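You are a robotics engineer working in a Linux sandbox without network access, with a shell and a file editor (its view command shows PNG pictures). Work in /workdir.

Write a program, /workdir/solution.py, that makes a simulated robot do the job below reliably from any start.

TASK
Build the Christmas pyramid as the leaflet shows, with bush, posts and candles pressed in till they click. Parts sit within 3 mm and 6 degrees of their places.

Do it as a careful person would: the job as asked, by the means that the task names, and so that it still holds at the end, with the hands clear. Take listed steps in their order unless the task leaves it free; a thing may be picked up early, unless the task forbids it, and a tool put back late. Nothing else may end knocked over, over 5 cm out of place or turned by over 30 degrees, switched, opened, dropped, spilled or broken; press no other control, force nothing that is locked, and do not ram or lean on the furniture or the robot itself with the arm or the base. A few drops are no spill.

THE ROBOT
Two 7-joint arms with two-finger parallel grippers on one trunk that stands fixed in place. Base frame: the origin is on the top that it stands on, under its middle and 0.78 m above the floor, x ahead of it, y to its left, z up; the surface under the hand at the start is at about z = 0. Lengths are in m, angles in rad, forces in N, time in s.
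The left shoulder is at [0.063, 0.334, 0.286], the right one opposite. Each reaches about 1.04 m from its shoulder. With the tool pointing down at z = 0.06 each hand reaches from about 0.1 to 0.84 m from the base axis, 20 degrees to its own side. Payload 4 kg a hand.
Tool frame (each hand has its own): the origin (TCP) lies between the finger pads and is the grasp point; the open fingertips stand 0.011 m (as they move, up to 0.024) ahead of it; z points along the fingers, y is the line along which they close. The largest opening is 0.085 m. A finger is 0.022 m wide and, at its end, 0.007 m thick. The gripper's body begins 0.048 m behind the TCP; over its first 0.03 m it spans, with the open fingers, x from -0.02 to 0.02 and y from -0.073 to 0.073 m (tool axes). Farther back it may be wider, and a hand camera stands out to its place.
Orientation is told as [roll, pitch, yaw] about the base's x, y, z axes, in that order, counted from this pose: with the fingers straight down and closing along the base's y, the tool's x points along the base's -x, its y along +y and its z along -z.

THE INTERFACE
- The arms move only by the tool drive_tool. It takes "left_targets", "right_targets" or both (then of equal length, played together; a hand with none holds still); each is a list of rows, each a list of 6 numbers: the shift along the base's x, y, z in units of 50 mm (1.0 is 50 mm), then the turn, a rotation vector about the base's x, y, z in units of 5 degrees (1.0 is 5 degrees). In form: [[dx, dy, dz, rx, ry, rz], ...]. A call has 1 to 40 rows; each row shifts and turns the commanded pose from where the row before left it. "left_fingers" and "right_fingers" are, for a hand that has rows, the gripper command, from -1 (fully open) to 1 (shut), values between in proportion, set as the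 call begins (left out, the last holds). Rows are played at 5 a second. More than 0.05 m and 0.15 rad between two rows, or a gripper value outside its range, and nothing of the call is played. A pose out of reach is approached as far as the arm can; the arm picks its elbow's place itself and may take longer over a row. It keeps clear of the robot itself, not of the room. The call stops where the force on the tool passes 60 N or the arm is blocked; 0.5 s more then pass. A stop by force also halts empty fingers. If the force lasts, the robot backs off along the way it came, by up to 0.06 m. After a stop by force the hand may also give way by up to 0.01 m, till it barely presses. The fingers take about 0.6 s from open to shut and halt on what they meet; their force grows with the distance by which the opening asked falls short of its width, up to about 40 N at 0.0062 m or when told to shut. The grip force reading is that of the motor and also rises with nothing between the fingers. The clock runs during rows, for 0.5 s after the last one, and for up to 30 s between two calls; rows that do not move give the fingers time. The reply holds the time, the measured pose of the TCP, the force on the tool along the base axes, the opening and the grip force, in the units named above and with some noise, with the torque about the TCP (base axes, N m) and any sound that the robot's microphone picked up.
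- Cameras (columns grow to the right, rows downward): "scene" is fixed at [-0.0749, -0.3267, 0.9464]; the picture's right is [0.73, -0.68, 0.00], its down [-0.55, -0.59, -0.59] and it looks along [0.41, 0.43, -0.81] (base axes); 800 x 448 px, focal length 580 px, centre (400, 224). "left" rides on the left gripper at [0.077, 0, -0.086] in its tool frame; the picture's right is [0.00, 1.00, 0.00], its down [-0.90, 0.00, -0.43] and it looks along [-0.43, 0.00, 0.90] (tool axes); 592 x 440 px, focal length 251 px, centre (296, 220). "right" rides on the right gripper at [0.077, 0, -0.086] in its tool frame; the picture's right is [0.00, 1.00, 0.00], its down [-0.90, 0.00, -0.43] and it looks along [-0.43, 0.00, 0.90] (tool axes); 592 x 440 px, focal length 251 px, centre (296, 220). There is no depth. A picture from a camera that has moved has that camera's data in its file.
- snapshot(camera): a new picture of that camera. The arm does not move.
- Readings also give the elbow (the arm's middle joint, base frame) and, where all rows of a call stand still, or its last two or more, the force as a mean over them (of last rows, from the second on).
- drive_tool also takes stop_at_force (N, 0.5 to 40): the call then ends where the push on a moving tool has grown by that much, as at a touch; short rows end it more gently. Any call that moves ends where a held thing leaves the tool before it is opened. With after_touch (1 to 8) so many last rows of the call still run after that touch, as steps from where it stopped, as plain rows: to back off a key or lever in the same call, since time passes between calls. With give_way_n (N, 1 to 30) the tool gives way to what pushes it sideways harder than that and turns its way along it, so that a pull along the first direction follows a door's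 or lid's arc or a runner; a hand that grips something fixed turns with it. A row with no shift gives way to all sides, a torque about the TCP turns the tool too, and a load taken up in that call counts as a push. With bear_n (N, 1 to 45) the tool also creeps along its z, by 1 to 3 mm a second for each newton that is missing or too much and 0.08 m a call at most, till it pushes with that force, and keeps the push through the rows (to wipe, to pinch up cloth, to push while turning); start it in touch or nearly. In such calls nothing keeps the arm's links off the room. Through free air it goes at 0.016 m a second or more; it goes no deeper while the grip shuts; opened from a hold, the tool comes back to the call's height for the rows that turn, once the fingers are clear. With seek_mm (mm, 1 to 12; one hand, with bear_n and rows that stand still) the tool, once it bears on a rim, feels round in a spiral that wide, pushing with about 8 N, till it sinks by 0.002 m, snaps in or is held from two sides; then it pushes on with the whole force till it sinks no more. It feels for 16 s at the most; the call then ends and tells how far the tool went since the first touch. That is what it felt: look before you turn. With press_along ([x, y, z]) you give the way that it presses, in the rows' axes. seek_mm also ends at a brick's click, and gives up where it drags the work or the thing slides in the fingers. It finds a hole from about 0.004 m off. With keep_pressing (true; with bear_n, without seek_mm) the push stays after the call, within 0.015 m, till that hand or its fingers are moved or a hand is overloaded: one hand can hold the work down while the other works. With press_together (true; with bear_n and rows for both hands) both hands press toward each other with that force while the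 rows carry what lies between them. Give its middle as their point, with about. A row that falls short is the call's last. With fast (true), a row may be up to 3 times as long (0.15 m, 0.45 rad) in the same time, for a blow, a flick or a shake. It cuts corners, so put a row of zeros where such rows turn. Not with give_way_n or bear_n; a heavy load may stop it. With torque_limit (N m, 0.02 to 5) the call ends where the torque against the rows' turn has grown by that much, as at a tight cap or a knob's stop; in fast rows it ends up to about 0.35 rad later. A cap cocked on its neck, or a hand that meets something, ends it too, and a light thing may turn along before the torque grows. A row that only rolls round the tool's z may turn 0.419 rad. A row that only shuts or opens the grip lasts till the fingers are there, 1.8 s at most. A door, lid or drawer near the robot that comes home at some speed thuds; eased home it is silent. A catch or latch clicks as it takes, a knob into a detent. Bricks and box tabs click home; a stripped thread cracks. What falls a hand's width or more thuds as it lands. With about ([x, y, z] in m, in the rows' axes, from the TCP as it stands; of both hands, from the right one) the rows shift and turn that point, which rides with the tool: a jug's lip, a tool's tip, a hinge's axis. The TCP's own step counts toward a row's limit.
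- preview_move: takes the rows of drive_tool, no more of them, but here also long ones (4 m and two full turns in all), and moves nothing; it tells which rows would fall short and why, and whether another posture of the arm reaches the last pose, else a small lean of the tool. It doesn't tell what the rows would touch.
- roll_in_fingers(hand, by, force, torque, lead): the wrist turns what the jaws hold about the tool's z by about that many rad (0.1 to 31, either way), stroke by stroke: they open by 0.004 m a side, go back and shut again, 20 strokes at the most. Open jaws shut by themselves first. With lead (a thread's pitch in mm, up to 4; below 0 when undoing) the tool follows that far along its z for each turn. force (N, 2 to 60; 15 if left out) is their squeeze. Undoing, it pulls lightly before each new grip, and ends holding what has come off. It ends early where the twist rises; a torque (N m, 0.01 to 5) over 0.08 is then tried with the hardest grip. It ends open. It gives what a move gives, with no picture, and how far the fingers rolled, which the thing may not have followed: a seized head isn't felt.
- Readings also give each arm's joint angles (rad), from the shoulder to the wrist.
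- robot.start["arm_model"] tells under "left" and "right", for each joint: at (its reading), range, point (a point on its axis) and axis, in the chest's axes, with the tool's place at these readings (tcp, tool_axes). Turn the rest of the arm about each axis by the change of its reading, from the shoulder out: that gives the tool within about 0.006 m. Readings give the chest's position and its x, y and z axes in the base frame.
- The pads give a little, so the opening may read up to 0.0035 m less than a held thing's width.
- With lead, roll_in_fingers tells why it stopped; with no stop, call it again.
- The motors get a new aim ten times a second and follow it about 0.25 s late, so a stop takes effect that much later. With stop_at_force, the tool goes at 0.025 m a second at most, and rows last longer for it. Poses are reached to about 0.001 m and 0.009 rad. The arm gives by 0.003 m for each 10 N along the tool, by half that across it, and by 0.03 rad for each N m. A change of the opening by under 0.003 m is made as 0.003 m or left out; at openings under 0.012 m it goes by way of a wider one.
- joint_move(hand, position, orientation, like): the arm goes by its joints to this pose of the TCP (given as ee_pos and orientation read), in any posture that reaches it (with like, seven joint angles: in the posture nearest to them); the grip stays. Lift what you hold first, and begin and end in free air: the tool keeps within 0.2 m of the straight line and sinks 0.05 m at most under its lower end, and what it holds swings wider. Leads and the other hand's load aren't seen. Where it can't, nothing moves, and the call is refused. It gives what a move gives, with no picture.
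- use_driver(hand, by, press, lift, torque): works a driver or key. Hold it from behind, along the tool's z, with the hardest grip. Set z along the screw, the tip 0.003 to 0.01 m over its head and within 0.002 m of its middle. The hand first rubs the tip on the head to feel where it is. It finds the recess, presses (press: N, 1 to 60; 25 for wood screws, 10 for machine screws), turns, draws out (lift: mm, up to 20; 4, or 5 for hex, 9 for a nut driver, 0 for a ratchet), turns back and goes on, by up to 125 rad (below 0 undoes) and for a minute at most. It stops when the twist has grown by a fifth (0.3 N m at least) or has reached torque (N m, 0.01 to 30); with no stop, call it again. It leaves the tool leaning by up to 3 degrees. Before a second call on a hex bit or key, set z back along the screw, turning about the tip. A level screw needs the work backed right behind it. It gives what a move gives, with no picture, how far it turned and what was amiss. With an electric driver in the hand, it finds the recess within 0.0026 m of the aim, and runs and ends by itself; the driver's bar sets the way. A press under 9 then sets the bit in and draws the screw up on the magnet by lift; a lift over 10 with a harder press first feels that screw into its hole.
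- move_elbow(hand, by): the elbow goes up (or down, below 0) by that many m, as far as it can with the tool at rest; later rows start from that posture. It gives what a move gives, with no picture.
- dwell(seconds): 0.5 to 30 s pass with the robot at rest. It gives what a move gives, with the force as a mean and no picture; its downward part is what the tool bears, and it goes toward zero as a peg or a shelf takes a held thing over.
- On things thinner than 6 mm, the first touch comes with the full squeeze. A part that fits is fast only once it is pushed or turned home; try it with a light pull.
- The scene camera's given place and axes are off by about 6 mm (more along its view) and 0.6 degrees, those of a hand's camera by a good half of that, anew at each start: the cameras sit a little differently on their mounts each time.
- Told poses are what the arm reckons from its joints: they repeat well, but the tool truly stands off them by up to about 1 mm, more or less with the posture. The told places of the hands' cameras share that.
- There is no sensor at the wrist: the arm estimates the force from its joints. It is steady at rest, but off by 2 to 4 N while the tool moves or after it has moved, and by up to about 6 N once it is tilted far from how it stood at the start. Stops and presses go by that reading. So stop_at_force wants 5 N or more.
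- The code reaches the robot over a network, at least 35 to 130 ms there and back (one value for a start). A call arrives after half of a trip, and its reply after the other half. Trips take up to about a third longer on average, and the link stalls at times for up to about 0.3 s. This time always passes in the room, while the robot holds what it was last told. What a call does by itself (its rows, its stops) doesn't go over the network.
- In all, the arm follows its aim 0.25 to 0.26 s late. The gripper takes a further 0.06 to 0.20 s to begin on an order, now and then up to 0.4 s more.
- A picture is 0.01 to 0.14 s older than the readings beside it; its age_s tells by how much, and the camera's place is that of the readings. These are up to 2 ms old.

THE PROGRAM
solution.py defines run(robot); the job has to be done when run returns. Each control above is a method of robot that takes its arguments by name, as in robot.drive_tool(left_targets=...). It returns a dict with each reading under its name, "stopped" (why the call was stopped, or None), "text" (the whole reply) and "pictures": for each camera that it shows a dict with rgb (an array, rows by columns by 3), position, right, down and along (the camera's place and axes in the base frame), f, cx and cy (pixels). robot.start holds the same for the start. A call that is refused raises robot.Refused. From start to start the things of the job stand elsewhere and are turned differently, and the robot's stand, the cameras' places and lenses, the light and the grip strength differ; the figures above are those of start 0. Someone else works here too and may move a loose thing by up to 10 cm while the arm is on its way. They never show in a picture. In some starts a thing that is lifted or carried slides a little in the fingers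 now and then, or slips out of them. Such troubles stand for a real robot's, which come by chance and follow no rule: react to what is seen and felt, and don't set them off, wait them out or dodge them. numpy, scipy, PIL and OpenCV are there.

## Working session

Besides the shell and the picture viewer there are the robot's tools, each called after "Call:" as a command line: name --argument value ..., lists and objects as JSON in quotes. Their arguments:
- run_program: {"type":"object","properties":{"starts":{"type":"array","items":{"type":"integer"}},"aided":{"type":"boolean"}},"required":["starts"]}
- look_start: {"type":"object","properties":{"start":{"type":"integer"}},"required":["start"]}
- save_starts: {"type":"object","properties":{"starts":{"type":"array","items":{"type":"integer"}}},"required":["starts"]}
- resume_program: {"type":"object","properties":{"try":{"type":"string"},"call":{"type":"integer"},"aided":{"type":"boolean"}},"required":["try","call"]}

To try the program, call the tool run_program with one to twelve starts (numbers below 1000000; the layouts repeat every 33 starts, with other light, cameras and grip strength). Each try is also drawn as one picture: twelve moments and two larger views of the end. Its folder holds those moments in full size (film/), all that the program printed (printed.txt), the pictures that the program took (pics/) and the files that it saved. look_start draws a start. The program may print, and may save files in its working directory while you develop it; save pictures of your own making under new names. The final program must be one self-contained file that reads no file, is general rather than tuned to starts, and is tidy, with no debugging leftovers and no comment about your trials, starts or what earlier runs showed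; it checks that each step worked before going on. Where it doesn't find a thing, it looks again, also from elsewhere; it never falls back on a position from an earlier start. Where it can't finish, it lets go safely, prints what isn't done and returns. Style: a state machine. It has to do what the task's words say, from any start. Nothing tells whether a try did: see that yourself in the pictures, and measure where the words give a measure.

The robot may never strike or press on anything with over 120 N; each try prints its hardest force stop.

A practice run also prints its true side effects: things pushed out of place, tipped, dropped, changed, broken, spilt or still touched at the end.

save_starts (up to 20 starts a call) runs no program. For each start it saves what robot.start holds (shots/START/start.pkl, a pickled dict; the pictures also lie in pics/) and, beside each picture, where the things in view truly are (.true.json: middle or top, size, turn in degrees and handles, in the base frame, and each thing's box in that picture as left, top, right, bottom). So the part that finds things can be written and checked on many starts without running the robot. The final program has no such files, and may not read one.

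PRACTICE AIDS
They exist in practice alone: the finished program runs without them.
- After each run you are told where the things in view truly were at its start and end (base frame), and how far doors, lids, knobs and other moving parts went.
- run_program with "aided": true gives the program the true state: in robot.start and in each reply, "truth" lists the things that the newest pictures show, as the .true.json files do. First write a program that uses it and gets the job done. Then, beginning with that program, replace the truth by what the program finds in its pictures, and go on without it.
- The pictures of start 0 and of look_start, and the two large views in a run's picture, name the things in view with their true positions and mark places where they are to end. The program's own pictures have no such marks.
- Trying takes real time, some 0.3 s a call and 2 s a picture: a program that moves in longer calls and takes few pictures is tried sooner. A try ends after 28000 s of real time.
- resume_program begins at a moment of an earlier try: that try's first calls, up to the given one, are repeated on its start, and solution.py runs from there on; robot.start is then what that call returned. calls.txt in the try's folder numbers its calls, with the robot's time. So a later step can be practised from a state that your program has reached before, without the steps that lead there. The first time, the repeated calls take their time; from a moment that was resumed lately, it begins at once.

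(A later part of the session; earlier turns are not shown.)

```bash
cd /workdir; cat src/60_hand.py src/65_world.py
```

```text
# ---------------------------------------------------------------- the arms

GIVE = 0.44 * MM    # by which an arm yields to each newton


class Failed(Exception):
    """Something did not go as planned; the state machine takes it from there."""


class NoWay(Failed):
    """A hand cannot get to a pose."""


class Link:
    """The robot, with its newest readings."""

    def __init__(self, robot):
        self.robot, self.readings = robot, dict(robot.start)
        self.clicked = False

    def call(self, control, **arguments):
        try:
            reply = getattr(self.robot, control)(**arguments)
        except self.robot.Refused as refusal:
            raise NoWay(f"{control} was refused: {refusal}") from refusal
        self.readings.update(reply)
        for sound in re.findall(r"snap|click|pop", str(reply.get("heard"))):
            self.clicked = sound != "pop"
        return reply


class Hand:
    """One arm with its gripper, its camera and the part that it holds."""

    def __init__(self, link, name):
        self.link, self.name, self.side = link, name, 1 if name == "left" else -1
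        self.arm = Kinematics(link.readings["arm_model"][name], np.array(link.readings["chest position"]))
        self.mount = Mount()
        self.other = self.load = self.grip = None
        self.parking = pose((0.30, 0.63 * self.side, 0.33), tool_turn(math.pi + 0.5 * self.side))
        self.parked_links = self.links(self.arm.best(self.parking)[0])

    def reading(self, key):
        return np.array(self.link.readings[f"{self.name}_{key}"], float)

    @property
    def tool(self):
        return pose(self.reading("ee_pos"), Rotation.from_euler("xyz", self.reading("orientation")).as_matrix() @ DOWN)

    @property
    def joints(self):
        return self.reading("joint angles")

    @property
    def opening(self):
        return float(self.reading("grip_width"))

    @property
    def shape(self):
        return hand_shape(half_mm(self.opening))

    @property
    def held(self):
        """The pose of the part in the fingers."""
        return self.tool @ self.grip

    @property
    def has_lost_load(self):
        return self.load is not None and self.opening < 2 * MM

    def links(self, joints):
        """The arm and the hand as ample capsules: two ends and a radius each."""
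        elbow, wrist, tool = self.arm.forward(joints)
        return [(self.arm.shoulder, elbow, 0.08), (elbow, wrist, 0.08), (wrist, carry(tool, -0.06 * Z), 0.1)]

    def call(self, control, **arguments):
        reply = self.link.call(control, **arguments)
        if self.load:
            self.load.place = self.held
            if reply.get("stopped"):
                self.link.call("dwell", seconds=1.0)
            if self.has_lost_load:
                raise Failed(f"the {self.load.kind.name} slipped out")
        return reply

    def drive(self, moves, **options):
        """Plays moves of a shift and a turn each, one in a row, and lets the arm settle."""
        rows = np.array([*moves, np.zeros(6)]) / np.repeat([0.05, 5 * DEG], 3)
        return self.call("drive_tool", **{f"{self.name}_targets": rows.tolist()}, **options)

    def step(self, shift, spin=(0, 0, 0), speed=0.12, **options):
        """Shifts and turns the tool in a straight line."""
        count = max(np.linalg.norm(shift) / (0.2 * speed), np.linalg.norm(spin) / 0.1)
        count = min(39, max(1, math.ceil(count)))
        return self.drive([np.r_[shift, spin] / count] * count, **options)

    def move(self, goal, speed=0.12, **options):
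        for _ in range(2):
            stopped = self.step(*np.split(difference(self.tool, goal), 2), speed, **options)["stopped"]
            if stopped or gap(self.tool, goal)[0] < 1.5 * MM:
                break
        self.expect(goal)

    def follow(self, tools):
        """Passes through tool poses that lie close together."""
        self.drive([difference(a, b) for a, b in itertools.pairwise([self.tool, *tools])], stop_at_force=12)
        self.expect(tools[-1])

    def sink(self, direction, way, force=4.0):
        """Feels forward in short strides until a force builds up or a click sounds, and leaves no push behind."""
        start, idle, clicked = self.tool[:3, 3], self.reading("wrist_force"), self.link.clicked
        asked = lag = 0.0
        while asked < way - 0.1 * MM and lag < force * GIVE and self.link.clicked == clicked:
            stride = min(4.5 * MM, way - asked)
            if self.step(stride * direction, speed=0.025)["stopped"]:
                raise Failed(f"the {self.name} hand was stopped")
            asked += stride
            lag = asked - (self.tool[:3, 3] - start) @ direction
            log('    sink', asked * 1000, 'lag', lag * 1000, self.reading('wrist_force') - idle, detail=True)  #dev
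            if (idle - self.reading("wrist_force")) @ direction > force + 4:
                break
        if lag > 1.2 * MM:
            self.step(-(lag - 0.3 * MM) * direction, speed=0.05)

    def move_joints(self, goal, joints):
        self.call("joint_move", hand=self.name, position=goal[:3, 3].tolist(), like=joints.tolist(),
                  orientation=Rotation.from_matrix(goal[:3, :3] @ DOWN).as_euler("xyz").tolist())
        self.expect(goal)

    def expect(self, goal):
        distance, angle = gap(self.tool, goal)
        if distance > 4 * MM or angle > 2.5 * DEG:
            raise NoWay(f"the {self.name} hand ended {distance / MM:.0f} mm and {angle / DEG:.0f} degrees short")

    def shut(self):
        self.drive([np.zeros(6)] * 2, **{f"{self.name}_fingers": 1.0})

    def open(self, opening):
        for _ in range(2):
            self.drive([np.zeros(6)] * 2, **{f"{self.name}_fingers": float(np.clip(1 - 2 * opening / WIDEST, -1, 1))})
            if abs(self.opening - opening) < 3.5 * MM:
                return
        raise Failed(f"the {self.name} fingers are blocked")

    def look(self):
        picture = self.call("snapshot", camera=self.name)["pictures"][self.name]
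        loads = [hand.load.body for hand in (self, self.other) if hand.load]
        return View(picture, self.mount, self.opening, [*loads, (self.other.shape, self.other.tool)])


# ---------------------------------------------------------------- what stands where

@dataclass(eq=False)
class Thing:
    kind: Kind
    place: np.ndarray
    parent: object = None       # the thing that it has been fitted to
    seat: int = None
    fast: bool = False          # it has clicked
    doubted: bool = False       # fitted, but not seen in its seat

    @property
    def body(self):
        return self.kind.shape, self.place

    @property
    def middle(self):
        return carry(self.place, self.kind.shape.middle)


def block(x0, x1, y0, y1, height):
    """A keep-out zone on the table; sizes in m."""
    return Shape([Prism("pad", np.array(rect(x0, x1, y0, y1)) / MM, -50, height / MM)], 200), pose()


def nearness(shape, place, bodies, far=0.025):
    """How near a shape comes to some bodies, up to `far`."""
    back, points = inverse(place), carry(place, shape.sparse)
    low, high = points.min(0) - far, points.max(0) + far
    for (other, where), distance in zip(bodies, shape.distance(carry(back, middles(bodies)))):
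        if distance - other.radius < far:
            skin = carry(where, other.skin)
            skin = skin[((skin > low) & (skin < high)).all(1)]
            if len(skin):
                far = min(far, shape.distance(carry(back, skin)).min())
    return far


class World:
    """The parts, and the zones that the hands keep out of."""

    def __init__(self, hands):
        self.hands, self.things, self.stands = hands, [], []
        self.mat = None
        self.zones = [block(-0.2, 1.0, -0.9, 0.9, 0.19), block(0.58, 1.0, -0.5, 0.5, 0.28)]

    def furnish(self, mat):
        """Replaces the blanket zones by the leaflet behind the mat and the clutter beside it."""
        self.mat = mat
        corners = carry(mat[1], mat[0].solids[0].outline)
        (_, right, _), (back, _, _) = corners.min(0), corners.max(0)
        leaflet = Shape([Prism("pad", [(0, -50), (300, -50), (300, 275), (150, 275), (0, 10)], -185, 185,
                               pose(rotation=np.array([X, Z, -Y]).T))], 200)
        self.zones = [(leaflet, pose((back, self.first(FOOT).place[1, 3], 0))),
                      block(0.44, 0.9, right - 0.6, right - 0.025, 0.075), block(0.1, 0.9, right - 0.6, right - 0.13, 0.16),
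                      block(0.1, 0.44, right - 0.6, right - 0.035, 0.055)]

    def all(self, kind):
        return [t for t in self.things if t.kind is kind]

    def first(self, kind):
        return next(iter(self.all(kind)), None)

    def fitted(self, kind):
        return [t for t in self.all(kind) if t.parent]

    def loose(self, kind):
        return [t for t in self.all(kind) if not t.parent]

    def missing(self, kind):
        return kind.count - sum(not t.doubted for t in self.all(kind))

    def bodies(self, *skipped):
        return [t.body for t in self.things if t not in skipped] + self.stands

    def add(self, kind, place):
        """Notes a loose part; if all of its kind were counted, it is one that has left its seat."""
        if len(self.all(kind)) == kind.count:
            self.remove(next(t for t in self.all(kind) if t.doubted))
        self.things.append(Thing(kind, place))

    def remove(self, thing):
        for child in [t for t in self.things if t.parent is thing]:
            self.remove(child)
        self.things.remove(thing)

    def shift(self, thing, place):
        """Moves a thing together with all that has been fitted to it."""
        for child in self.things:
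            if child.parent is thing:
                self.shift(child, place @ inverse(thing.place) @ child.place)
        thing.place = place

    def floor(self, point, kind):
        """The height of what a loose part would lie on."""
        if kind is FOOT:
            return MAT_TOP
        slab, place = self.mat
        if math.dist(point[:2], self.first(FOOT).place[:2, 3]) < 0.1:
            return MAT_TOP + 20 * MM
        return MAT_TOP if slab.distance(carry(inverse(place), [(point[0], point[1], 0)]))[0] < 0 else 0.0

    def height(self, shape, place):
        """How far a shape stays over the table and the mat."""
        points = carry(place, shape.sparse)
        if self.mat is None or points[:, 2].min() > 0.04:
            return points[:, 2].min()
        return min(points[:, 2].min(), self.mat[0].distance(carry(inverse(self.mat[1]), points)).min())

    def robot_room(self, shape, place, other_arm):
        """How near a shape comes to the trunk and to the links of the other arm."""
        links = [(0 * Z, 0.13 * Z, 0.075), (0.13 * Z, 0.9 * Z - 0.07 * X, 0.045), *other_arm,
                 *((level(hand.arm.shoulder), hand.arm.shoulder, 0.062) for hand in self.hands)]
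        points = carry(place, shape.sparse)
        return min(segment_distance(points, a, b).min() - radius for a, b, radius in links)

    def zone_room(self, points):
        return np.min([zone.distance(carry(inverse(where), points)) for zone, where in self.zones], 0)

    def clearance(self, shape, place, other_arm, skipped=None):
        """How near a shape comes to the things and the zones; negative too where it touches the robot."""
        robot = self.robot_room(shape, place, other_arm)
        if robot < 0:
            return robot
        return min(nearness(shape, place, self.bodies(skipped)), self.zone_room(carry(place, shape.sparse)).min())

    def forearm_room(self, hand, joints):
        elbow, wrist, _ = hand.arm.forward(joints)
        if min(elbow[2], wrist[2]) > 0.36:
            return math.inf
        spine = np.linspace(elbow, wrist, 12)
        return min(shape.distance(carry(inverse(where), spine)).min() for shape, where in self.zones + self.bodies()) - 0.06

    def room(self, hand, tool):
        """The least distance of a hand and its load, at this tool pose, from anything."""
        bodies, other_arm = [(hand.shape, tool)], hand.other.links(hand.other.joints)
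        if hand.load:
            bodies.append((hand.load.kind.shape, tool @ hand.grip))
        return min(min(self.clearance(*body, other_arm, hand.load), self.height(*body)) for body in bodies)

    def passable(self, hand, start, goal, margin):
        """Whether a straight move keeps a margin, or at least the room that it starts with."""
        distance, angle = gap(start, goal)
        room = self.room(hand, start)
        margin, share = min(margin, room - 0.5 * MM), 0.0
        while share < 1 and room > margin:
            share = min(1.0, share + max(room, 8 * MM) / max(distance + 0.15 * angle, MM))
            room = self.room(hand, between(start, goal, share))
        return room > margin

    def way_out(self, thing):
        """How far a part has to go straight up to come clear of the things round it."""
        for rise in np.arange(0.02, 0.2, 0.005):
            if nearness(thing.kind.shape, shifted(thing.place, rise * Z), self.bodies(thing)) > 4 * MM:
                return rise + 5 * MM
        return 0.025


# ---------------------------------------------------------------- getting about

def clearings(world, hand, tool, like, margin):
    """Ways from a pose to where the hand has room to swing: upward, and inward where the arm cannot rise."""
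    inward, corners, slope = unit(level(hand.arm.shoulder - tool[:3, 3])), [tool], None
    for rise in (0, 0.03, 0.03, 0.04, 0.05, 0.06, 0.07):
        for share in (0, 1, 2.5):
            raised = shifted(corners[-1], rise * (Z + share * inward))
            joints = hand.arm.nearest(raised, like)
            if joints is not None and (not rise or world.passable(hand, corners[-1], raised, 1 * MM)):
                break
        else:
            return
        if rise:
            corners, slope = (corners[:-1] if share == slope else corners) + [raised], share
        if world.room(hand, raised) > margin:
            yield corners, joints


def routes(world, hand, start, joints, goal, margin):
    """Clear ways between two tool poses: up as little as needed, across by the joints, and down."""
    pairs = itertools.product(clearings(world, hand, start, joints, margin),
                              clearings(world, hand, goal, hand.arm.best(goal)[0], margin))
    for (up, first), (down, last) in sorted(pairs, key=lambda pair: sum(way[-1][2, 3] for way, _ in pair)):
        first = first if len(up) > 1 else joints
        way = max(abs(last - first).max(), 4 * gap(up[-1], down[-1])[0])
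        path = [first + share * (last - first) for share in steps(way, 4 * margin)]
        tools = [hand.arm.forward(posture)[2] for posture in path]
        if (min(tool[2, 3] for tool in tools) > min(up[-1][2, 3], down[-1][2, 3]) - 0.035
                and all(world.room(hand, tool) > margin for tool in tools[::3] + tools[1::3] + tools[2::3])
                and all(world.forearm_room(hand, posture) > 0.01 for posture in path)):
            yield up[1:], down[::-1], last


def travel(world, hand, goal, margin=0.02):
    """Takes a hand to a tool pose by the first route that the robot accepts."""
    for _ in range(2):
        for up, down, joints in itertools.islice(routes(world, hand, hand.tool, hand.joints, goal, margin), 4):
            for tool in up:
                hand.move(tool)
            try:
                hand.move_joints(down[0], joints)
            except NoWay:
                if up or hand.link.readings.get("stopped"):
                    break
                continue
            for tool in down[1:]:
                hand.move(tool)
            return
        else:
            break
    raise NoWay(f"the {hand.name} hand has no clear way")


def go(world, hand, goal):
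    """Moves a hand straight to a pose close by; else it travels there, if need be by way of open air."""
    distance, angle = gap(hand.tool, goal)
    joints = hand.arm.nearest(goal, hand.joints)
    if distance < 0.2 and angle < 0.3 and joints is not None and world.passable(hand, hand.tool, goal, 4 * MM):
        hand.move(goal)
        return
    vias = [pose((x, y * hand.side, 0.38), tool_turn(math.pi + yaw * hand.side))
            for yaw in (0, -1.3, 1.3) for x, y in ((0.42, 0.2), (0.36, 0.48))]
    for margin, via in itertools.product((0.02, 0.011), [None, *vias]):
        try:
            if via is not None:
                if not any(routes(world, hand, via, hand.arm.best(via)[0], goal, margin)):
                    continue
                log('detour', margin, tooleul(via))  #dev
                travel(world, hand, via, margin)
            travel(world, hand, goal, margin)
            return
        except NoWay:
            continue
    raise NoWay(f"the {hand.name} hand has no clear way")


# ---------------------------------------------------------------- where to look from

def facing(point, rotation, distance):
    """The tool pose at which the camera has a point well in view."""
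    return pose(point - rotation @ (LENS[:3, 3] + distance * unit((-0.17, 0, 1))), rotation)


def ring(world, hand, point, distance):
    """Tool poses that show a point from many sides."""
    heading, tools = math.pi + 0.5 * math.atan2(*(point - hand.arm.shoulder)[1::-1]), []
    for yaw, pitch, roll in ((70, 0, 0), (40, 18, 0), (20, 0, 25), (0, -12, 0), (-20, 0, -22), (-50, 15, 0), (-80, 0, 0)):
        rotation = tool_turn(heading + hand.side * yaw * DEG, pitch * DEG, hand.side * roll * DEG)
        choices = (facing(point, rotation, distance + extra) for extra in (0, 0.04, 0.08))
        tools += itertools.islice((t for t in choices if hand.arm.best(t)[1] < 2 and world.room(hand, t) > 0.02), 1)
    return tools


def sees(hand, tool, points, blockers):
    """The share of the points that a hand's camera would have in plain view."""
    camera = tool @ LENS
    seen = carry(inverse(camera), points)
    plain = (abs(seen[:, 0]) < 1.0 * seen[:, 2]) & (abs(seen[:, 1]) < 0.78 * seen[:, 2])
    bodies = [(jaws_shape(half_mm(hand.opening)), tool), *blockers]
    if hand.load:
        bodies.append((hand.load.kind.shape, tool @ hand.grip))
    return (plain & in_sight(points, camera[:3, 3], bodies)).mean()


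def viewpoints(world, hand, base, point, skipped, count):
    """Tool poses near a base pose that show a point from directions as different as may be."""
    points, blockers = point + 8 * MM * circle(6), world.bodies(hand.load, *skipped)
    like, choices = hand.arm.best(base)[0], []
    for rise, reach, way in itertools.product((0.02, 0.06, 0.11), (0.05, 0.09), circle(8)):
        tool = shifted(base, rise * Z + reach * way)
        share = sees(hand, tool, points, blockers)
        if share > 0.6 and hand.arm.nearest(tool, like) is not None and world.room(hand, tool) > 0.012:
            eye = carry(tool, LENS[:3, 3]) - point
            choices.append((tool, unit(eye), share - 2.5 * np.linalg.norm(eye)))
    chosen, directions = [], [unit(carry(base, LENS[:3, 3]) - point)] if count == 1 else []
    while choices and len(chosen) < count:
        tool, direction, _ = choices.pop(int(np.argmax(
            [merit + 1.5 * min([0.6] + [np.linalg.norm(look - d) for d in directions]) for _, look, merit in choices])))
        chosen.append(tool)
        directions.append(direction)
    return chosen


def slide_information(hand, eye, blockers):
    """How much the edges that an eye sees of a held part tell of its shift and turn between the pads."""
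    tool, place = hand.tool, hand.held
    points, tangents, _, _ = hand.load.kind.shape.contour(carry(inverse(place), eye))
    seen = in_sight(carry(place, points), eye, blockers)
    points, tangents = carry(place, points[seen]), tangents[seen] @ place[:3, :3].T
    normals = np.cross(tangents, points - eye) / ((points - eye) ** 2).sum(1)[:, None]
    rows = np.c_[normals @ tool[:3, (0, 2)], np.cross(points - tool[:3, 3], normals) @ tool[:3, 1] / 0.03]
    return rows.T @ rows


def arms_apart(links, others):
    return min(segment_distance(np.linspace(a, b, 8), c, d).min() - r - s for a, b, r in links for c, d, s in others)


def side_views(world, worker, tools):
    """Poses, best first, from which the other hand sees a held part and keeps clear of the worker at these tool poses."""
    helper, part = worker.other, worker.load
    point, things = (part.middle + part.place[:3, 3]) / 2, world.bodies(part)
    postures = [worker.joints] + [worker.arm.nearest(tool, worker.joints) for tool in tools]
    sweep = [link for joints in postures if joints is not None for link in worker.links(joints)]
    jaws = jaws_shape(half_mm(worker.opening)), worker.tool
    known = slide_information(worker, carry(worker.tool, LENS[:3, 3]), [jaws]) + 10 * np.eye(3)
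    rim, blockers = carry(world.first(FOOT).place, 0.105 * circle(12) + 0.02 * Z), [(worker.shape, worker.tool), *things]
    choices = []
    for yaw, pitch, spin in itertools.product(steps(16, 1) * 2 * math.pi, (45, 65), (0, -1, 1)):
        rotation = tool_turn(yaw, pitch * DEG) @ turn(Z * spin * math.pi / 2)
        for distance in (0.23, 0.27, 0.32):
            tool = facing(point, rotation, distance)
            joints, cost = helper.arm.best(tool)
            if (cost < 3 and arms_apart(helper.links(joints), sweep) > 0.015 and world.room(helper, tool) > 0.021
                    and world.forearm_room(helper, joints) > 0.02):
                told = known + slide_information(worker, carry(tool, LENS[:3, 3]), blockers)
                merit = np.log(np.linalg.det(told)) + 2 * min(0.5, sees(helper, tool, rim, []))
                choices.append((merit - 0.3 * cost - 0.3 * abs(joints - helper.joints).max(), tool))
                break
    return [tool for _, tool in sorted(choices, key=lambda choice: -choice[0])]
```

```bash
cd /workdir; cat src/70_plan.py src/75_measure.py
```

```text
# ---------------------------------------------------------------- the leaflet's steps, and ways to grip

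@dataclass
class Step:
    kind: Kind
    parent: Kind
    seats: list         # poses in the parent's frame
    depth: float        # the way from the first touch to the seat
    clicks: bool = False
    droop: float = 0.0  # by which the part sags in its seat once it is let go

    def resting(self, parent, number):
        return parent.place @ self.seats[number] @ pose(rotation=turn(Y * self.droop))


def seat(x, y, z, yaw=0.0):
    return pose(np.array([x, y, z]) * MM, turn(Z * yaw))


SHOULDER, TIP = 152.5 * MM, 176 * MM    # heights on the spindle
STEPS = {step.kind: step for step in (
    Step(BUSH, FOOT, [seat(0, 0, 20)], 8 * MM, clicks=True),
    Step(SPINDLE, FOOT, [seat(0, 0, 23)], 20 * MM),
    Step(TURNTABLE, SPINDLE, [seat(0, 0, 25, math.pi)], 151 * MM),
    Step(SPRUCE, TURNTABLE, [seat(*at, 6) for at in SPRUCE_RINGS], 6 * MM),
    Step(POST, FOOT, [seat(*at, 20) for at in POST_SOCKETS], 10 * MM, clicks=True),
    Step(BEAM, FOOT, [seat(0, 0, 152, math.pi / 2)], 47 * MM),
    Step(CANDLE, FOOT, [seat(*at, 20) for at in CANDLE_CUPS], 11 * MM, clicks=True),
    Step(HUB, SPINDLE, [pose(SHOULDER * Z)], TIP - SHOULDER),
    Step(VANE, HUB, [shifted(frame, 6 * MM * Z) for frame in VANE_SOCKETS], 12 * MM, droop=4.7 * DEG))}
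THREADED = (TURNTABLE, BEAM, HUB)   # these go over the spindle


@dataclass(eq=False)
class Grasp:
    tool: np.ndarray    # in the part's frame
    point: np.ndarray
    width: float
    cost: float
    firm: bool = True   # good enough to fit the part with, not only to move it


def pinch(point, width, reach, pitches, cost=0.0, yaws=(0,), roll=0, firm=True):
    """Grasps on a point of a part, with the fingertips `reach` mm beyond it."""
    point, grasps = np.array(point) * MM, []
    for yaw, pitch in itertools.product(yaws, pitches):
        rotation = turn(X * roll * DEG) @ tool_turn(yaw * DEG, pitch * DEG)
        tool = pose(point + (reach * MM - fingertip(width * MM)) * rotation[:, 2], rotation)
        grasps.append(Grasp(tool, point, width * MM, cost + abs(pitch) / 30, firm))
    return grasps


def pokes(thing, point, pitches):
    """Ways to set the shut fingertips on a point in the room, as grasps on a thing."""
    grasps = []
    for yaw, pitch in itertools.product(steps(8, 1) * 2 * math.pi if thing.kind.folds else (0,), pitches):
        rotation = tool_turn(yaw, pitch * DEG)
        lowest = np.array([-11 * MM * np.sign(pitch), 0, fingertip(0)])
        grasps.append(Grasp(inverse(thing.place) @ pose(point - rotation @ lowest, rotation), point, 0.0, abs(pitch) / 15))
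    return grasps


def blade_edges(vane):
    """The lower and the higher edge of a vane's blade, near its end."""
    return sorted(carry(vane.place @ BLADE_FRAME, MM * np.array([(80, 20, 0), (80, -20, 0)])), key=lambda point: point[2])


def lies_on_edge(vane):
    low, high = blade_edges(vane)
    return lean_of(vane.place) > 35 * DEG and high[2] - low[2] > 6 * MM


SLANTS = (0, 12, -12, 25, -25, 40, -40, 55, -55)
STEEP = (48, -48, 55, -55, 62, -62)     # for raising a part that lies
GRASPS = {
    BUSH: pinch((0, 0, 17), 19.8, 6, (0,)) + pinch((0, 0, 19), 19.8, 3, SLANTS[1:5], 0.5)
    + pinch((0, 0, 12.5), 19.8, 0.5, STEEP, firm=False),
    SPINDLE: pinch((0, 0, 120), 7.6, 15, SLANTS) + pinch((0, 0, 75), 7.6, -1.5, STEEP, 1.0),
    TURNTABLE: pinch((0, 0, 21), 20, 4, (50, 58, -42), yaws=(0, 60))
    + pinch((0, 0, 20), 20, 9, (0,), yaws=(0, 30, 60, 90)),
    SPRUCE: pinch((0, 0, 26), 22.4, 7, SLANTS) + pinch((0, 0, 26), 22.4, 2.5, STEEP, 1.0),
    POST: pinch((0, 0, 100), 16, 15, (0,)) + pinch((0, 0, 105), 16, 8, SLANTS[1:], 0.5)
    + pinch((0, 0, 100), 16, 0, STEEP, 1.0),
    BEAM: pinch((0, 0, 7), 26, 4, (0,)) + pinch((0, 0, 7), 26, 1.5, (0, 12, -12), 0.5)
    + pinch((30, 0, 7), 26, 4, (0,), 0.8, (0, 180)) + pinch((0, 0, 9), 26, 1.5, SLANTS[3:7], 0.5),
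    CANDLE: pinch((0, 0, 45), 13.6, 15, (0,)) + pinch((0, 0, 48), 13.6, 6, SLANTS[1:], 0.7)
    + pinch((0, 0, 42), 13.6, -1.5, STEEP, 1.0),
    HUB: pinch((0, 0, 28), 17.2, 7, (0,), yaws=(0, 30)) + pinch((0, 0, 30), 17.2, 4, SLANTS[1:5], 0.7),
    VANE: pinch((14, 0, 18.5), 7.9, 4, SLANTS[:5], 0, (0, 180)) + pinch((14, 0, 18.5), 7.9, 1.5, SLANTS[:7], 0.5, (0, 180))
    + pinch((35, 0, 19.3), 28, 4, SLANTS[:7], 1.0, (0, 180), 30, firm=False),
}


# ---------------------------------------------------------------- choosing a hand, a grasp and where they go

BACK = 0.05         # how far from a part a hand comes in and draws off


@dataclass(eq=False)
class Site:
    """A place where a thing is or could be put."""
    thing: Thing
    place: np.ndarray
    rise: float = 0.025     # how far straight up the hand has to be free
    seat: int = None
    cost: float = 0.0


@dataclass(order=True)
class Stance:
    """One way for a hand to stand at a site; its opening and its way off are set once it has been judged."""
    cost: float
    site: Site = field(compare=False)
    place: np.ndarray = field(compare=False)
    tool: np.ndarray = field(compare=False)
    opening: float = field(compare=False, default=None)
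    away: np.ndarray = field(compare=False, default=None)


@dataclass
class Plan:
    hand: Hand
    grasp: Grasp
    take: Stance
    put: Stance


def likenesses(kind, place):
    """The poses that look like this one; of a round part that lies, the first has a level y axis."""
    if not kind.folds and place[2, 2] < 0.9:
        place = place @ pose(rotation=turn(Z * math.atan2(place[2, 1], place[2, 0])))
    return [place @ spin for spin in kind.turns()]


class Stances:
    """The stances for one hand and grasp, cheapest first, each judged only when its turn comes."""

    def __init__(self, planner, hand, grasp, sites):
        self.planner, self.world, self.hand, self.grasp, self.sites = planner, planner.world, hand, grasp, sites
        self.queue = None

    @property
    def bound(self):
        return 0.0 if self.queue is None else self.queue[0].cost if self.queue else math.inf

    @property
    def best(self):
        return self.queue[0] if self.queue and self.queue[0].away is not None else None

    def advance(self):
        if self.queue is None:
            self.queue = sorted(self.reachable())
            return
        stance = heapq.heappop(self.queue)
        choice = min(self.ways_in(stance), key=lambda way: way[0], default=None)
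        if choice:
            stance.cost, stance.opening, stance.away = stance.cost + choice[0], *choice[1:]
            heapq.heappush(self.queue, stance)

    def cheapest(self):
        while self.bound < math.inf and not self.best:
            self.advance()
        return self.best

    def reachable(self):
        for site in self.sites:
            for place in likenesses(site.thing.kind, site.place):
                tool = place @ self.grasp.tool
                if tool[2, 2] < -0.35 and self.world.height(jaws_shape(half_mm(self.grasp.width)), tool) > 1.2 * MM:
                    joints, cost = self.hand.arm.best(tool)
                    if cost < 8:
                        cost += site.cost + 0.1 * abs(joints - self.hand.joints).max() + 0.8 * (1 + tool[2, 2])
                        yield Stance(cost + self.planner.distrust(self.hand, tool), site, place, tool)

    def room(self, stance, opening, offsets):
        shape, least = hand_shape(half_mm(opening)), math.inf
        for offset in offsets:
            tool = shifted(stance.tool, offset)
            least = min(least, self.world.clearance(shape, tool, self.hand.other.parked_links, stance.site.thing))
            if least < 1.5 * MM or self.world.height(shape, tool) < 1.2 * MM:
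                return 0.0
        return least

    def clears_part(self, stance, opening, away):
        shape, part = hand_shape(half_mm(opening)), [(stance.site.thing.kind.shape, stance.place)]
        return all(nearness(shape, shifted(stance.tool, d * away), part) > 0.8 * MM for d in (0, 0.006, 0.013, 0.022, 0.035))

    def ways_in(self, stance):
        """The openings and directions that have room at a stance, each with what its nearness to things costs."""
        tool, arm, rise = stance.tool, self.hand.arm, stance.site.rise
        least = self.room(stance, self.grasp.width, [s * Z for s in (0, rise, *np.arange(0.012, rise, 0.025), rise + 0.03)])
        joints = arm.best(tool)[0]
        if not least or self.world.forearm_room(self.hand, joints) < 0.01:
            return
        if any(arm.nearest(shifted(tool, by), joints) is None for by in (-BACK * tool[:3, 2], (rise + 0.05) * Z)):
            return
        other_arm = self.hand.other.parked_links
        robot = min(self.world.robot_room(hand_shape(20), shifted(tool, up * Z), other_arm) for up in (0, 0.1))
        if robot < 4 * MM:
            return
        for slack in (8 * MM, 5 * MM, 3 * MM) if self.grasp.width else (0.0,):
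            opening = self.grasp.width + 2 * slack
            for away in (Z, -tool[:3, 2]) if tool[2, 2] > -0.99 else (-tool[:3, 2],):
                room = min(least, self.room(stance, opening, [d * away for d in (0, 0.015, 0.03, BACK)]))
                if room and self.clears_part(stance, opening, away):
                    cost = 3 * max(0.0, 1 - room / 0.012) ** 2 + 1.5 * max(0.0, 1 - robot / 0.05) + 60 * (8 * MM - slack)
                    yield cost, opening, away
                    if room >= min(least, 0.008):
                        return


class Planner:
    """Finds ways to move parts; it grows wary of stances that went wrong."""

    def __init__(self, world):
        self.world, self.failures = world, []

    def distrust(self, hand, tool):
        return 2.0 * sum(other is hand and bool(np.less(gap(tool, failed), (0.025, 0.35)).all())
                         for other, failed in self.failures)

    def seats(self, thing):
        """The free seats for a part; those that keep a rotor balanced cost less."""
        step = STEPS[thing.kind]
        taken = [t.seat for t in self.world.fitted(thing.kind)]
        sites = [Site(thing, self.world.first(step.parent).place @ place, step.depth + 0.01, number)
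                 for number, place in enumerate(step.seats) if number not in taken]
        for site in sites if step.parent is HUB else ():
            site.cost = 0.7 * np.linalg.norm(sum(step.seats[number][:3, 0] for number in [site.seat, *taken]))
        return sites

    def spare_sites(self, thing):
        """Free places on the mat at which a part can be set down to be gripped anew."""
        world, kind = self.world, thing.kind
        slab, place = world.mat
        half = slab.solids[0].outline.max(0) - 0.04
        spots = carry(place, list(itertools.product(np.arange(-half[0], half[0], 0.02), np.arange(-half[1], half[1], 0.02), [0])))
        cloud = np.concatenate([carry(where, shape.sparse) for shape, where in world.bodies(thing)])
        room = np.array([(np.linalg.norm(level(cloud - spot), axis=1) - 0.3 * cloud[:, 2]).min() for spot in spots])
        room = np.minimum(room, np.minimum(world.zone_room(spots) - 0.04, 0.12)) - 0.3 * np.maximum(0, 0.24 - spots[:, 0])
        sites = []
        for _ in range(5):
            spot, cost = spots[room.argmax()], 10 * (0.12 - room.max())
            room[np.linalg.norm(spots - spot, axis=1) < 0.08] = -1
            for rank, (roll, pitch) in enumerate(kind.spare_rests):
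                for yaw in (0,) if (roll, pitch) == (0, 0) and not kind.folds else steps(8, 1) * 2 * math.pi / max(kind.folds, 1):
                    lying = laid(kind.shape, rest_turn(yaw, roll, pitch), spot)
                    if nearness(kind.shape, lying, world.bodies(thing)) > 0.012:
                        sites.append(Site(thing, lying, cost=cost + 2 * rank))
        return sites

    def move(self, takes, puts, active, limit=12.0, grasps=None):
        """The cheapest plan that takes a part from one of some sites to one of some others."""
        grasps = grasps or [grasp for grasp in GRASPS[takes[0].thing.kind] if grasp.firm or puts[0].seat is None]
        ways = [(grasp.cost + 0.7 * (hand is not active), *(Stances(self, hand, grasp, sites) for sites in (takes, puts)))
                for grasp in grasps for hand in self.world.hands]
        while True:
            cost, take, put = min(((c + t.bound + p.bound, t, p) for c, t, p in ways), key=lambda way: way[0])
            if cost > limit:
                return None
            if take.best and put.best:
                log('cost', cost, take.best.cost, put.best.cost, detail=True)  #dev
                return Plan(take.hand, take.grasp, take.best, put.best)
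            (take if not take.best and (put.best or take.bound <= put.bound) else put).advance()

    def next_move(self, things, active):
        """A plan that fits one of these loose parts, or else sets one down where it can be gripped better."""
        takes = [Site(thing, thing.place, self.world.way_out(thing)) for thing in things]
        plan = self.move(takes, [site for thing in things[:1] for site in self.seats(thing)], active)
        for take in takes if not plan else ():
            spare = self.spare_sites(take.thing)
            for _ in range(6):
                plan = spare and self.move([take], spare, active, 16.0)
                if not plan:
                    break
                if self.move([plan.put.site], self.seats(take.thing), plan.hand):
                    return plan
                spare.remove(plan.put.site)
            plan = None
        return plan

    def poke(self, thing, point, pitches, active):
        """A plan that brings shut fingertips to a point over a thing."""
        sites = [Site(thing, thing.place)]
        return self.move(sites, sites, active, 20.0, pokes(thing, point, pitches))

    def stance(self, hand, grasp, sites):
        return Stances(self, hand, grasp, sites).cheapest()


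# ---------------------------------------------------------------- keeping track of the parts

FOUND = 0.42    # the score from which a fit is believed


def around(point, reach):
    return point[0] - reach, point[0] + reach, point[1] - reach, point[1] + reach


def best_fit(fits):
    return max(fits, key=lambda fit: fit.score)


def occluders(world, thing):
    """What stands about and may hide a thing."""
    return world.bodies(thing, *(hand.load for hand in world.hands))


def fit_grip(world, hand, views, point):
    """Fits the held part's pose. One camera sees too little of a slide between the pads; with two it is sought."""
    shape, others, start, axes = hand.load.kind.shape, occluders(world, hand.load), hand.held, hand.tool[:3, :3]

    def fit_from(place, loose, **options):
        spread = (loose * MM, 0.7 * MM, loose * MM, 1 * DEG, 1.5 * loose * DEG, 1 * DEG)
        return refine(shape, place, views, spread, others, axes=axes, pivot=point, **options)

    if len(views) < 2:
        return fit_from(start, 0.7)
    notch = min(6 * DEG, 5 * MM / np.linalg.norm(shape.sparse - point, axis=1).max())
    slides = [nudge(start, np.r_[axes @ (x * MM, 0, z * MM), axes[:, 1] * k * notch], carry(start, point))
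              for x, z in ((0, 0), (0, 4), (0, 8), (0, 12), (0, -4), (4, 2), (-4, 2))
              for k in (0, 1, -1, 2.2, -2.2, 3.7, -3.7, 5.5, -5.5)]
    rough = sorted((fit_from(place, 2, slacks=(3, 2, 1.5)) for place in slides), key=lambda fit: -fit.score)
    kept, slid = fit_from(start, 2), best_fit(fit_from(fit.place, 2) for fit in rough[:4])
    log('grip', kept.score, kept.count, eul(inverse(hand.tool) @ kept.place @ inverse(hand.grip)), 'slid', slid.score, eul(inverse(hand.tool) @ slid.place @ inverse(hand.grip)), 'was', truth_of(hand.link, Thing(hand.load.kind, start)), 'now', truth_of(hand.link, Thing(hand.load.kind, kept.place))[1:2], detail=slid.score < kept.score + 0.05 and gap(kept.place, start)[0] < 0.002)  #dev
    return slid if slid.score > kept.score + 0.05 else kept


def track_foot(world, views):
    """Finds the foot anew, even where it has been moved; tells whether it is where the views would show it."""
    foot = world.first(FOOT)
    spread = [2 * MM] * 2 + [0.7 * MM] + [0.05 * DEG] * 2 + [1.5 * DEG]
    fit = refine(FOOT.shape, foot.place, views, spread, occluders(world, foot))
    log('foot', fit.score, fit.count, eul(fit.place), detail=fit.score > 0.55)  #dev
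    if fit.count < 100:
        return True
    if fit.score < FOUND:
        fit = best_fit([fit, *search(FOOT, views, around(foot.middle, 0.15), world)])
    if fit.score > FOUND:
        world.shift(foot, min(likenesses(FOOT, fit.place), key=lambda place: gap(place, foot.place)[1]))
    return fit.score > FOUND


def register(world, view):
    """Corrects a view's place so that it agrees with the other camera on where the foot is."""
    foot = world.first(FOOT)
    fit = refine(FOOT.shape, foot.place, [view], [2 * MM] * 3 + [0.05 * DEG] * 3, occluders(world, foot))
    log('register', fit.score, fit.count, eul(inverse(foot.place) @ fit.place), detail=fit.score > 0.5 and fit.count > 100)  #dev
    if fit.score > FOUND:
        view.told = foot.place @ inverse(fit.place) @ view.told


def track_spindle(world, views):
    """Finds how the spindle leans in its bush; tells whether it was seen."""
    spindle, pivot = world.first(SPINDLE), 0.01 * Z
    upright, others = STEPS[SPINDLE].resting(spindle.parent, 0), occluders(world, spindle)
    starts = [nudge(upright, np.r_[0, 0, 0, lean * DEG], carry(upright, pivot)) for lean in [0 * X, *0.8 * circle(6)]]
    fits = [refine(SPINDLE.shape, start, views, [0.3 * MM] * 3 + [0.5 * DEG] * 2 + [0.01 * DEG], others, pivot=pivot)
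            for start in starts]
    fit = max(fits, key=lambda fit: fit.score - 0.02 * (lean_of(fit.place) / DEG) ** 2)
    seen = fit.score > 0.35 and lean_of(fit.place) < 2.5 * DEG
    log('spindle', fit.score, fit.count, eul(fit.place), truth_of(world.hands[0].link, Thing(SPINDLE, fit.place)), detail=fit.score > 0.5)  #dev
    for v in views: show('spindle', v, [(SPINDLE.shape, fit.place)], others, carry(fit.place, 0.16 * Z))  #dev
    if seen:
        world.shift(spindle, fit.place)
    return seen


def track_rotor(world, rotor, views):
    """Finds how the turntable or the hub has turned and tipped; tells whether it was seen."""
    kind, others, period = rotor.kind, occluders(world, rotor), 2 * math.pi / rotor.kind.folds
    centre = STEPS[SPINDLE].resting(world.first(FOOT), 0) @ STEPS[kind].seats[0]
    spread = [1 * MM] * 2 + [0.6 * MM] + [1.2 * DEG] * 2 + [8 * DEG]
    starts = [pose(centre[:3, 3], turn(Z * (yaw_of(rotor.place) + angle))) for angle in (steps(period, 9 * DEG) - 0.5) * period]
    fit = best_fit(refine(kind.shape, start, views, spread, others) for start in [rotor.place, *starts])
    log(kind.name, fit.score, fit.count, eul(fit.place), truth_of(world.hands[0].link, Thing(kind, fit.place)), detail=fit.score > 0.55 and gap(fit.place, rotor.place)[1] < 3 * DEG)  #dev
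    if fit.score < FOUND or fit.count < 60:
        return False
    place = min(likenesses(kind, fit.place), key=lambda p: gap(p, rotor.place)[1])
    riders = [t for t in world.things if t.parent is rotor and not t.doubted]
    if gap(place, rotor.place)[1] > 6 * DEG and 0 < len(riders) < kind.folds:
        solid = world.bodies(*riders, *(hand.load for hand in world.hands))
        place = max(likenesses(kind, place), key=lambda p: sum(
            refine(t.kind.shape, p @ inverse(rotor.place) @ t.place, views, [1 * MM] * 3 + [2 * DEG] * 3, solid).score
            for t in riders))
    world.shift(rotor, place)
    return True


def in_seat(world, thing, views):
    """Whether the views show a fitted part in its seat; None where they show too little of it."""
    kind, step = thing.kind, STEPS[thing.kind]
    rest = step.resting(thing.parent, thing.seat)
    if kind in (TURNTABLE, HUB):
        track_rotor(world, thing, views)
        rest = spun_like(rest, thing.place)
    lean = 0.6 * DEG if kind is SPINDLE else 2 * DEG
    fit = refine(kind.shape, rest, views, [1.2 * MM] * 3 + [lean] * 2 + [2.5 * DEG], occluders(world, thing), pivot=0 * Z)
    distance, angle = gap(rest, fit.place)
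    good = fit.score > FOUND and distance < 3.5 * MM and angle < 6 * DEG
    log('seat?', kind.name, thing.seat, good, fit.score, fit.count, eul(inverse(rest) @ fit.place), truth_of(world.hands[0].link, Thing(kind, fit.place)), detail=good and fit.score > 0.52)  #dev
    for v in views[:1 if good else 3]: show('seat', v, [(kind.shape, fit.place)], occluders(world, thing))  #dev
    if fit.count < 30:
        return None
    if good and kind not in (SPINDLE, TURNTABLE, HUB) and not thing.fast:
        thing.place = fit.place
    return good


def stuck(world, thing, views):
    """The best fit for a part that stands above its seat."""
    step = STEPS[thing.kind]
    rest = spun_like(step.resting(thing.parent, thing.seat), thing.place)
    return best_fit(refine(thing.kind.shape, shifted(rest, rise * Z), views, [3 * MM] * 3 + [8 * DEG] * 3, occluders(world, thing))
                    for rise in np.arange(4 * MM, step.depth + 3 * MM, 4 * MM))


def review_fitted(world, views):
    """Doubts the fitted parts that are not seen in their seats, and frees those that are seen beside them."""
    track_foot(world, views)
    for thing in [t for kind in STEPS for t in world.fitted(kind)]:
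        near = nearest_views(views, thing.middle, 5)
        verdict = in_seat(world, thing, near) if near and thing in world.things and not thing.fast else None
        if verdict is not None:
            thing.doubted = not verdict
        if verdict is False:
            fit = stuck(world, thing, near)
            log('stuck?', fit.score, eul(fit.place))  #dev
            if fit.score > 0.55 and not np.less(gap(fit.place, thing.place), (3.5 * MM, 8 * DEG)).all():
                world.remove(thing)
                world.add(thing.kind, fit.place)


def review_loose(world, things, views):
    """Corrects the poses of loose parts that the views show well, and forgets those that are gone."""
    for thing in things:
        near = nearest_views(views, thing.middle, 4)
        if len(near) >= 2:
            fit = locate(thing.kind, thing.place, near, world, occluders(world, thing))
            if fit.count > 60 and fit.score > 0.55:
                thing.place = fit.place
            elif fit.count > 100 and fit.score < 0.25 and thing.kind is not VANE_HOLDER:
                log('gone', thing.kind.name, fit.score, fit.count, eul(thing.place))  #dev
                world.remove(thing)


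def find_missing(world, views, box, mirages):
    """Adds the missing parts that the views show; gives the places of matches too poor to be believed."""
    leads = []
    for kind in (TURNTABLE, HUB, BEAM, POST, SPINDLE, CANDLE, SPRUCE, VANE, BUSH, VANE_HOLDER):
        for model in (stood(kind), kind) if kind in STANDS else (kind,):
            wanted, doubted = world.missing(kind), [t for t in world.all(kind) if t.doubted]
            if not wanted:
                break
            fits = search(model, views, box, world, world.bodies(*doubted), wanted)
            log('found', kind.name, [f.score for f in fits[:wanted + 1]], [eul(f.place).round().astype(int).tolist() for f in fits[:wanted]] if kind is not VANE_HOLDER else '')  #dev
            fits = [fit for fit in fits if sum(other is kind and gap(fit.place, place)[0] < 0.015 for other, place in mirages) < 2
                    and not any(overlap(kind.shape, fit.place, *t.body) for t in doubted)]
            for fit in fits[:wanted]:
                if fit.score > FOUND + 0.08 * bool(doubted):
                    world.add(kind, fit.place)
                    if model is not kind:
                        world.stands.append((Shape([STANDS[kind]]), fit.place))
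                elif kind is not VANE_HOLDER:
                    leads.append(fit)
    return [fit.place[:3, 3] for fit in sorted(leads, key=lambda fit: -fit.score) if fit.score > 0.3]
```

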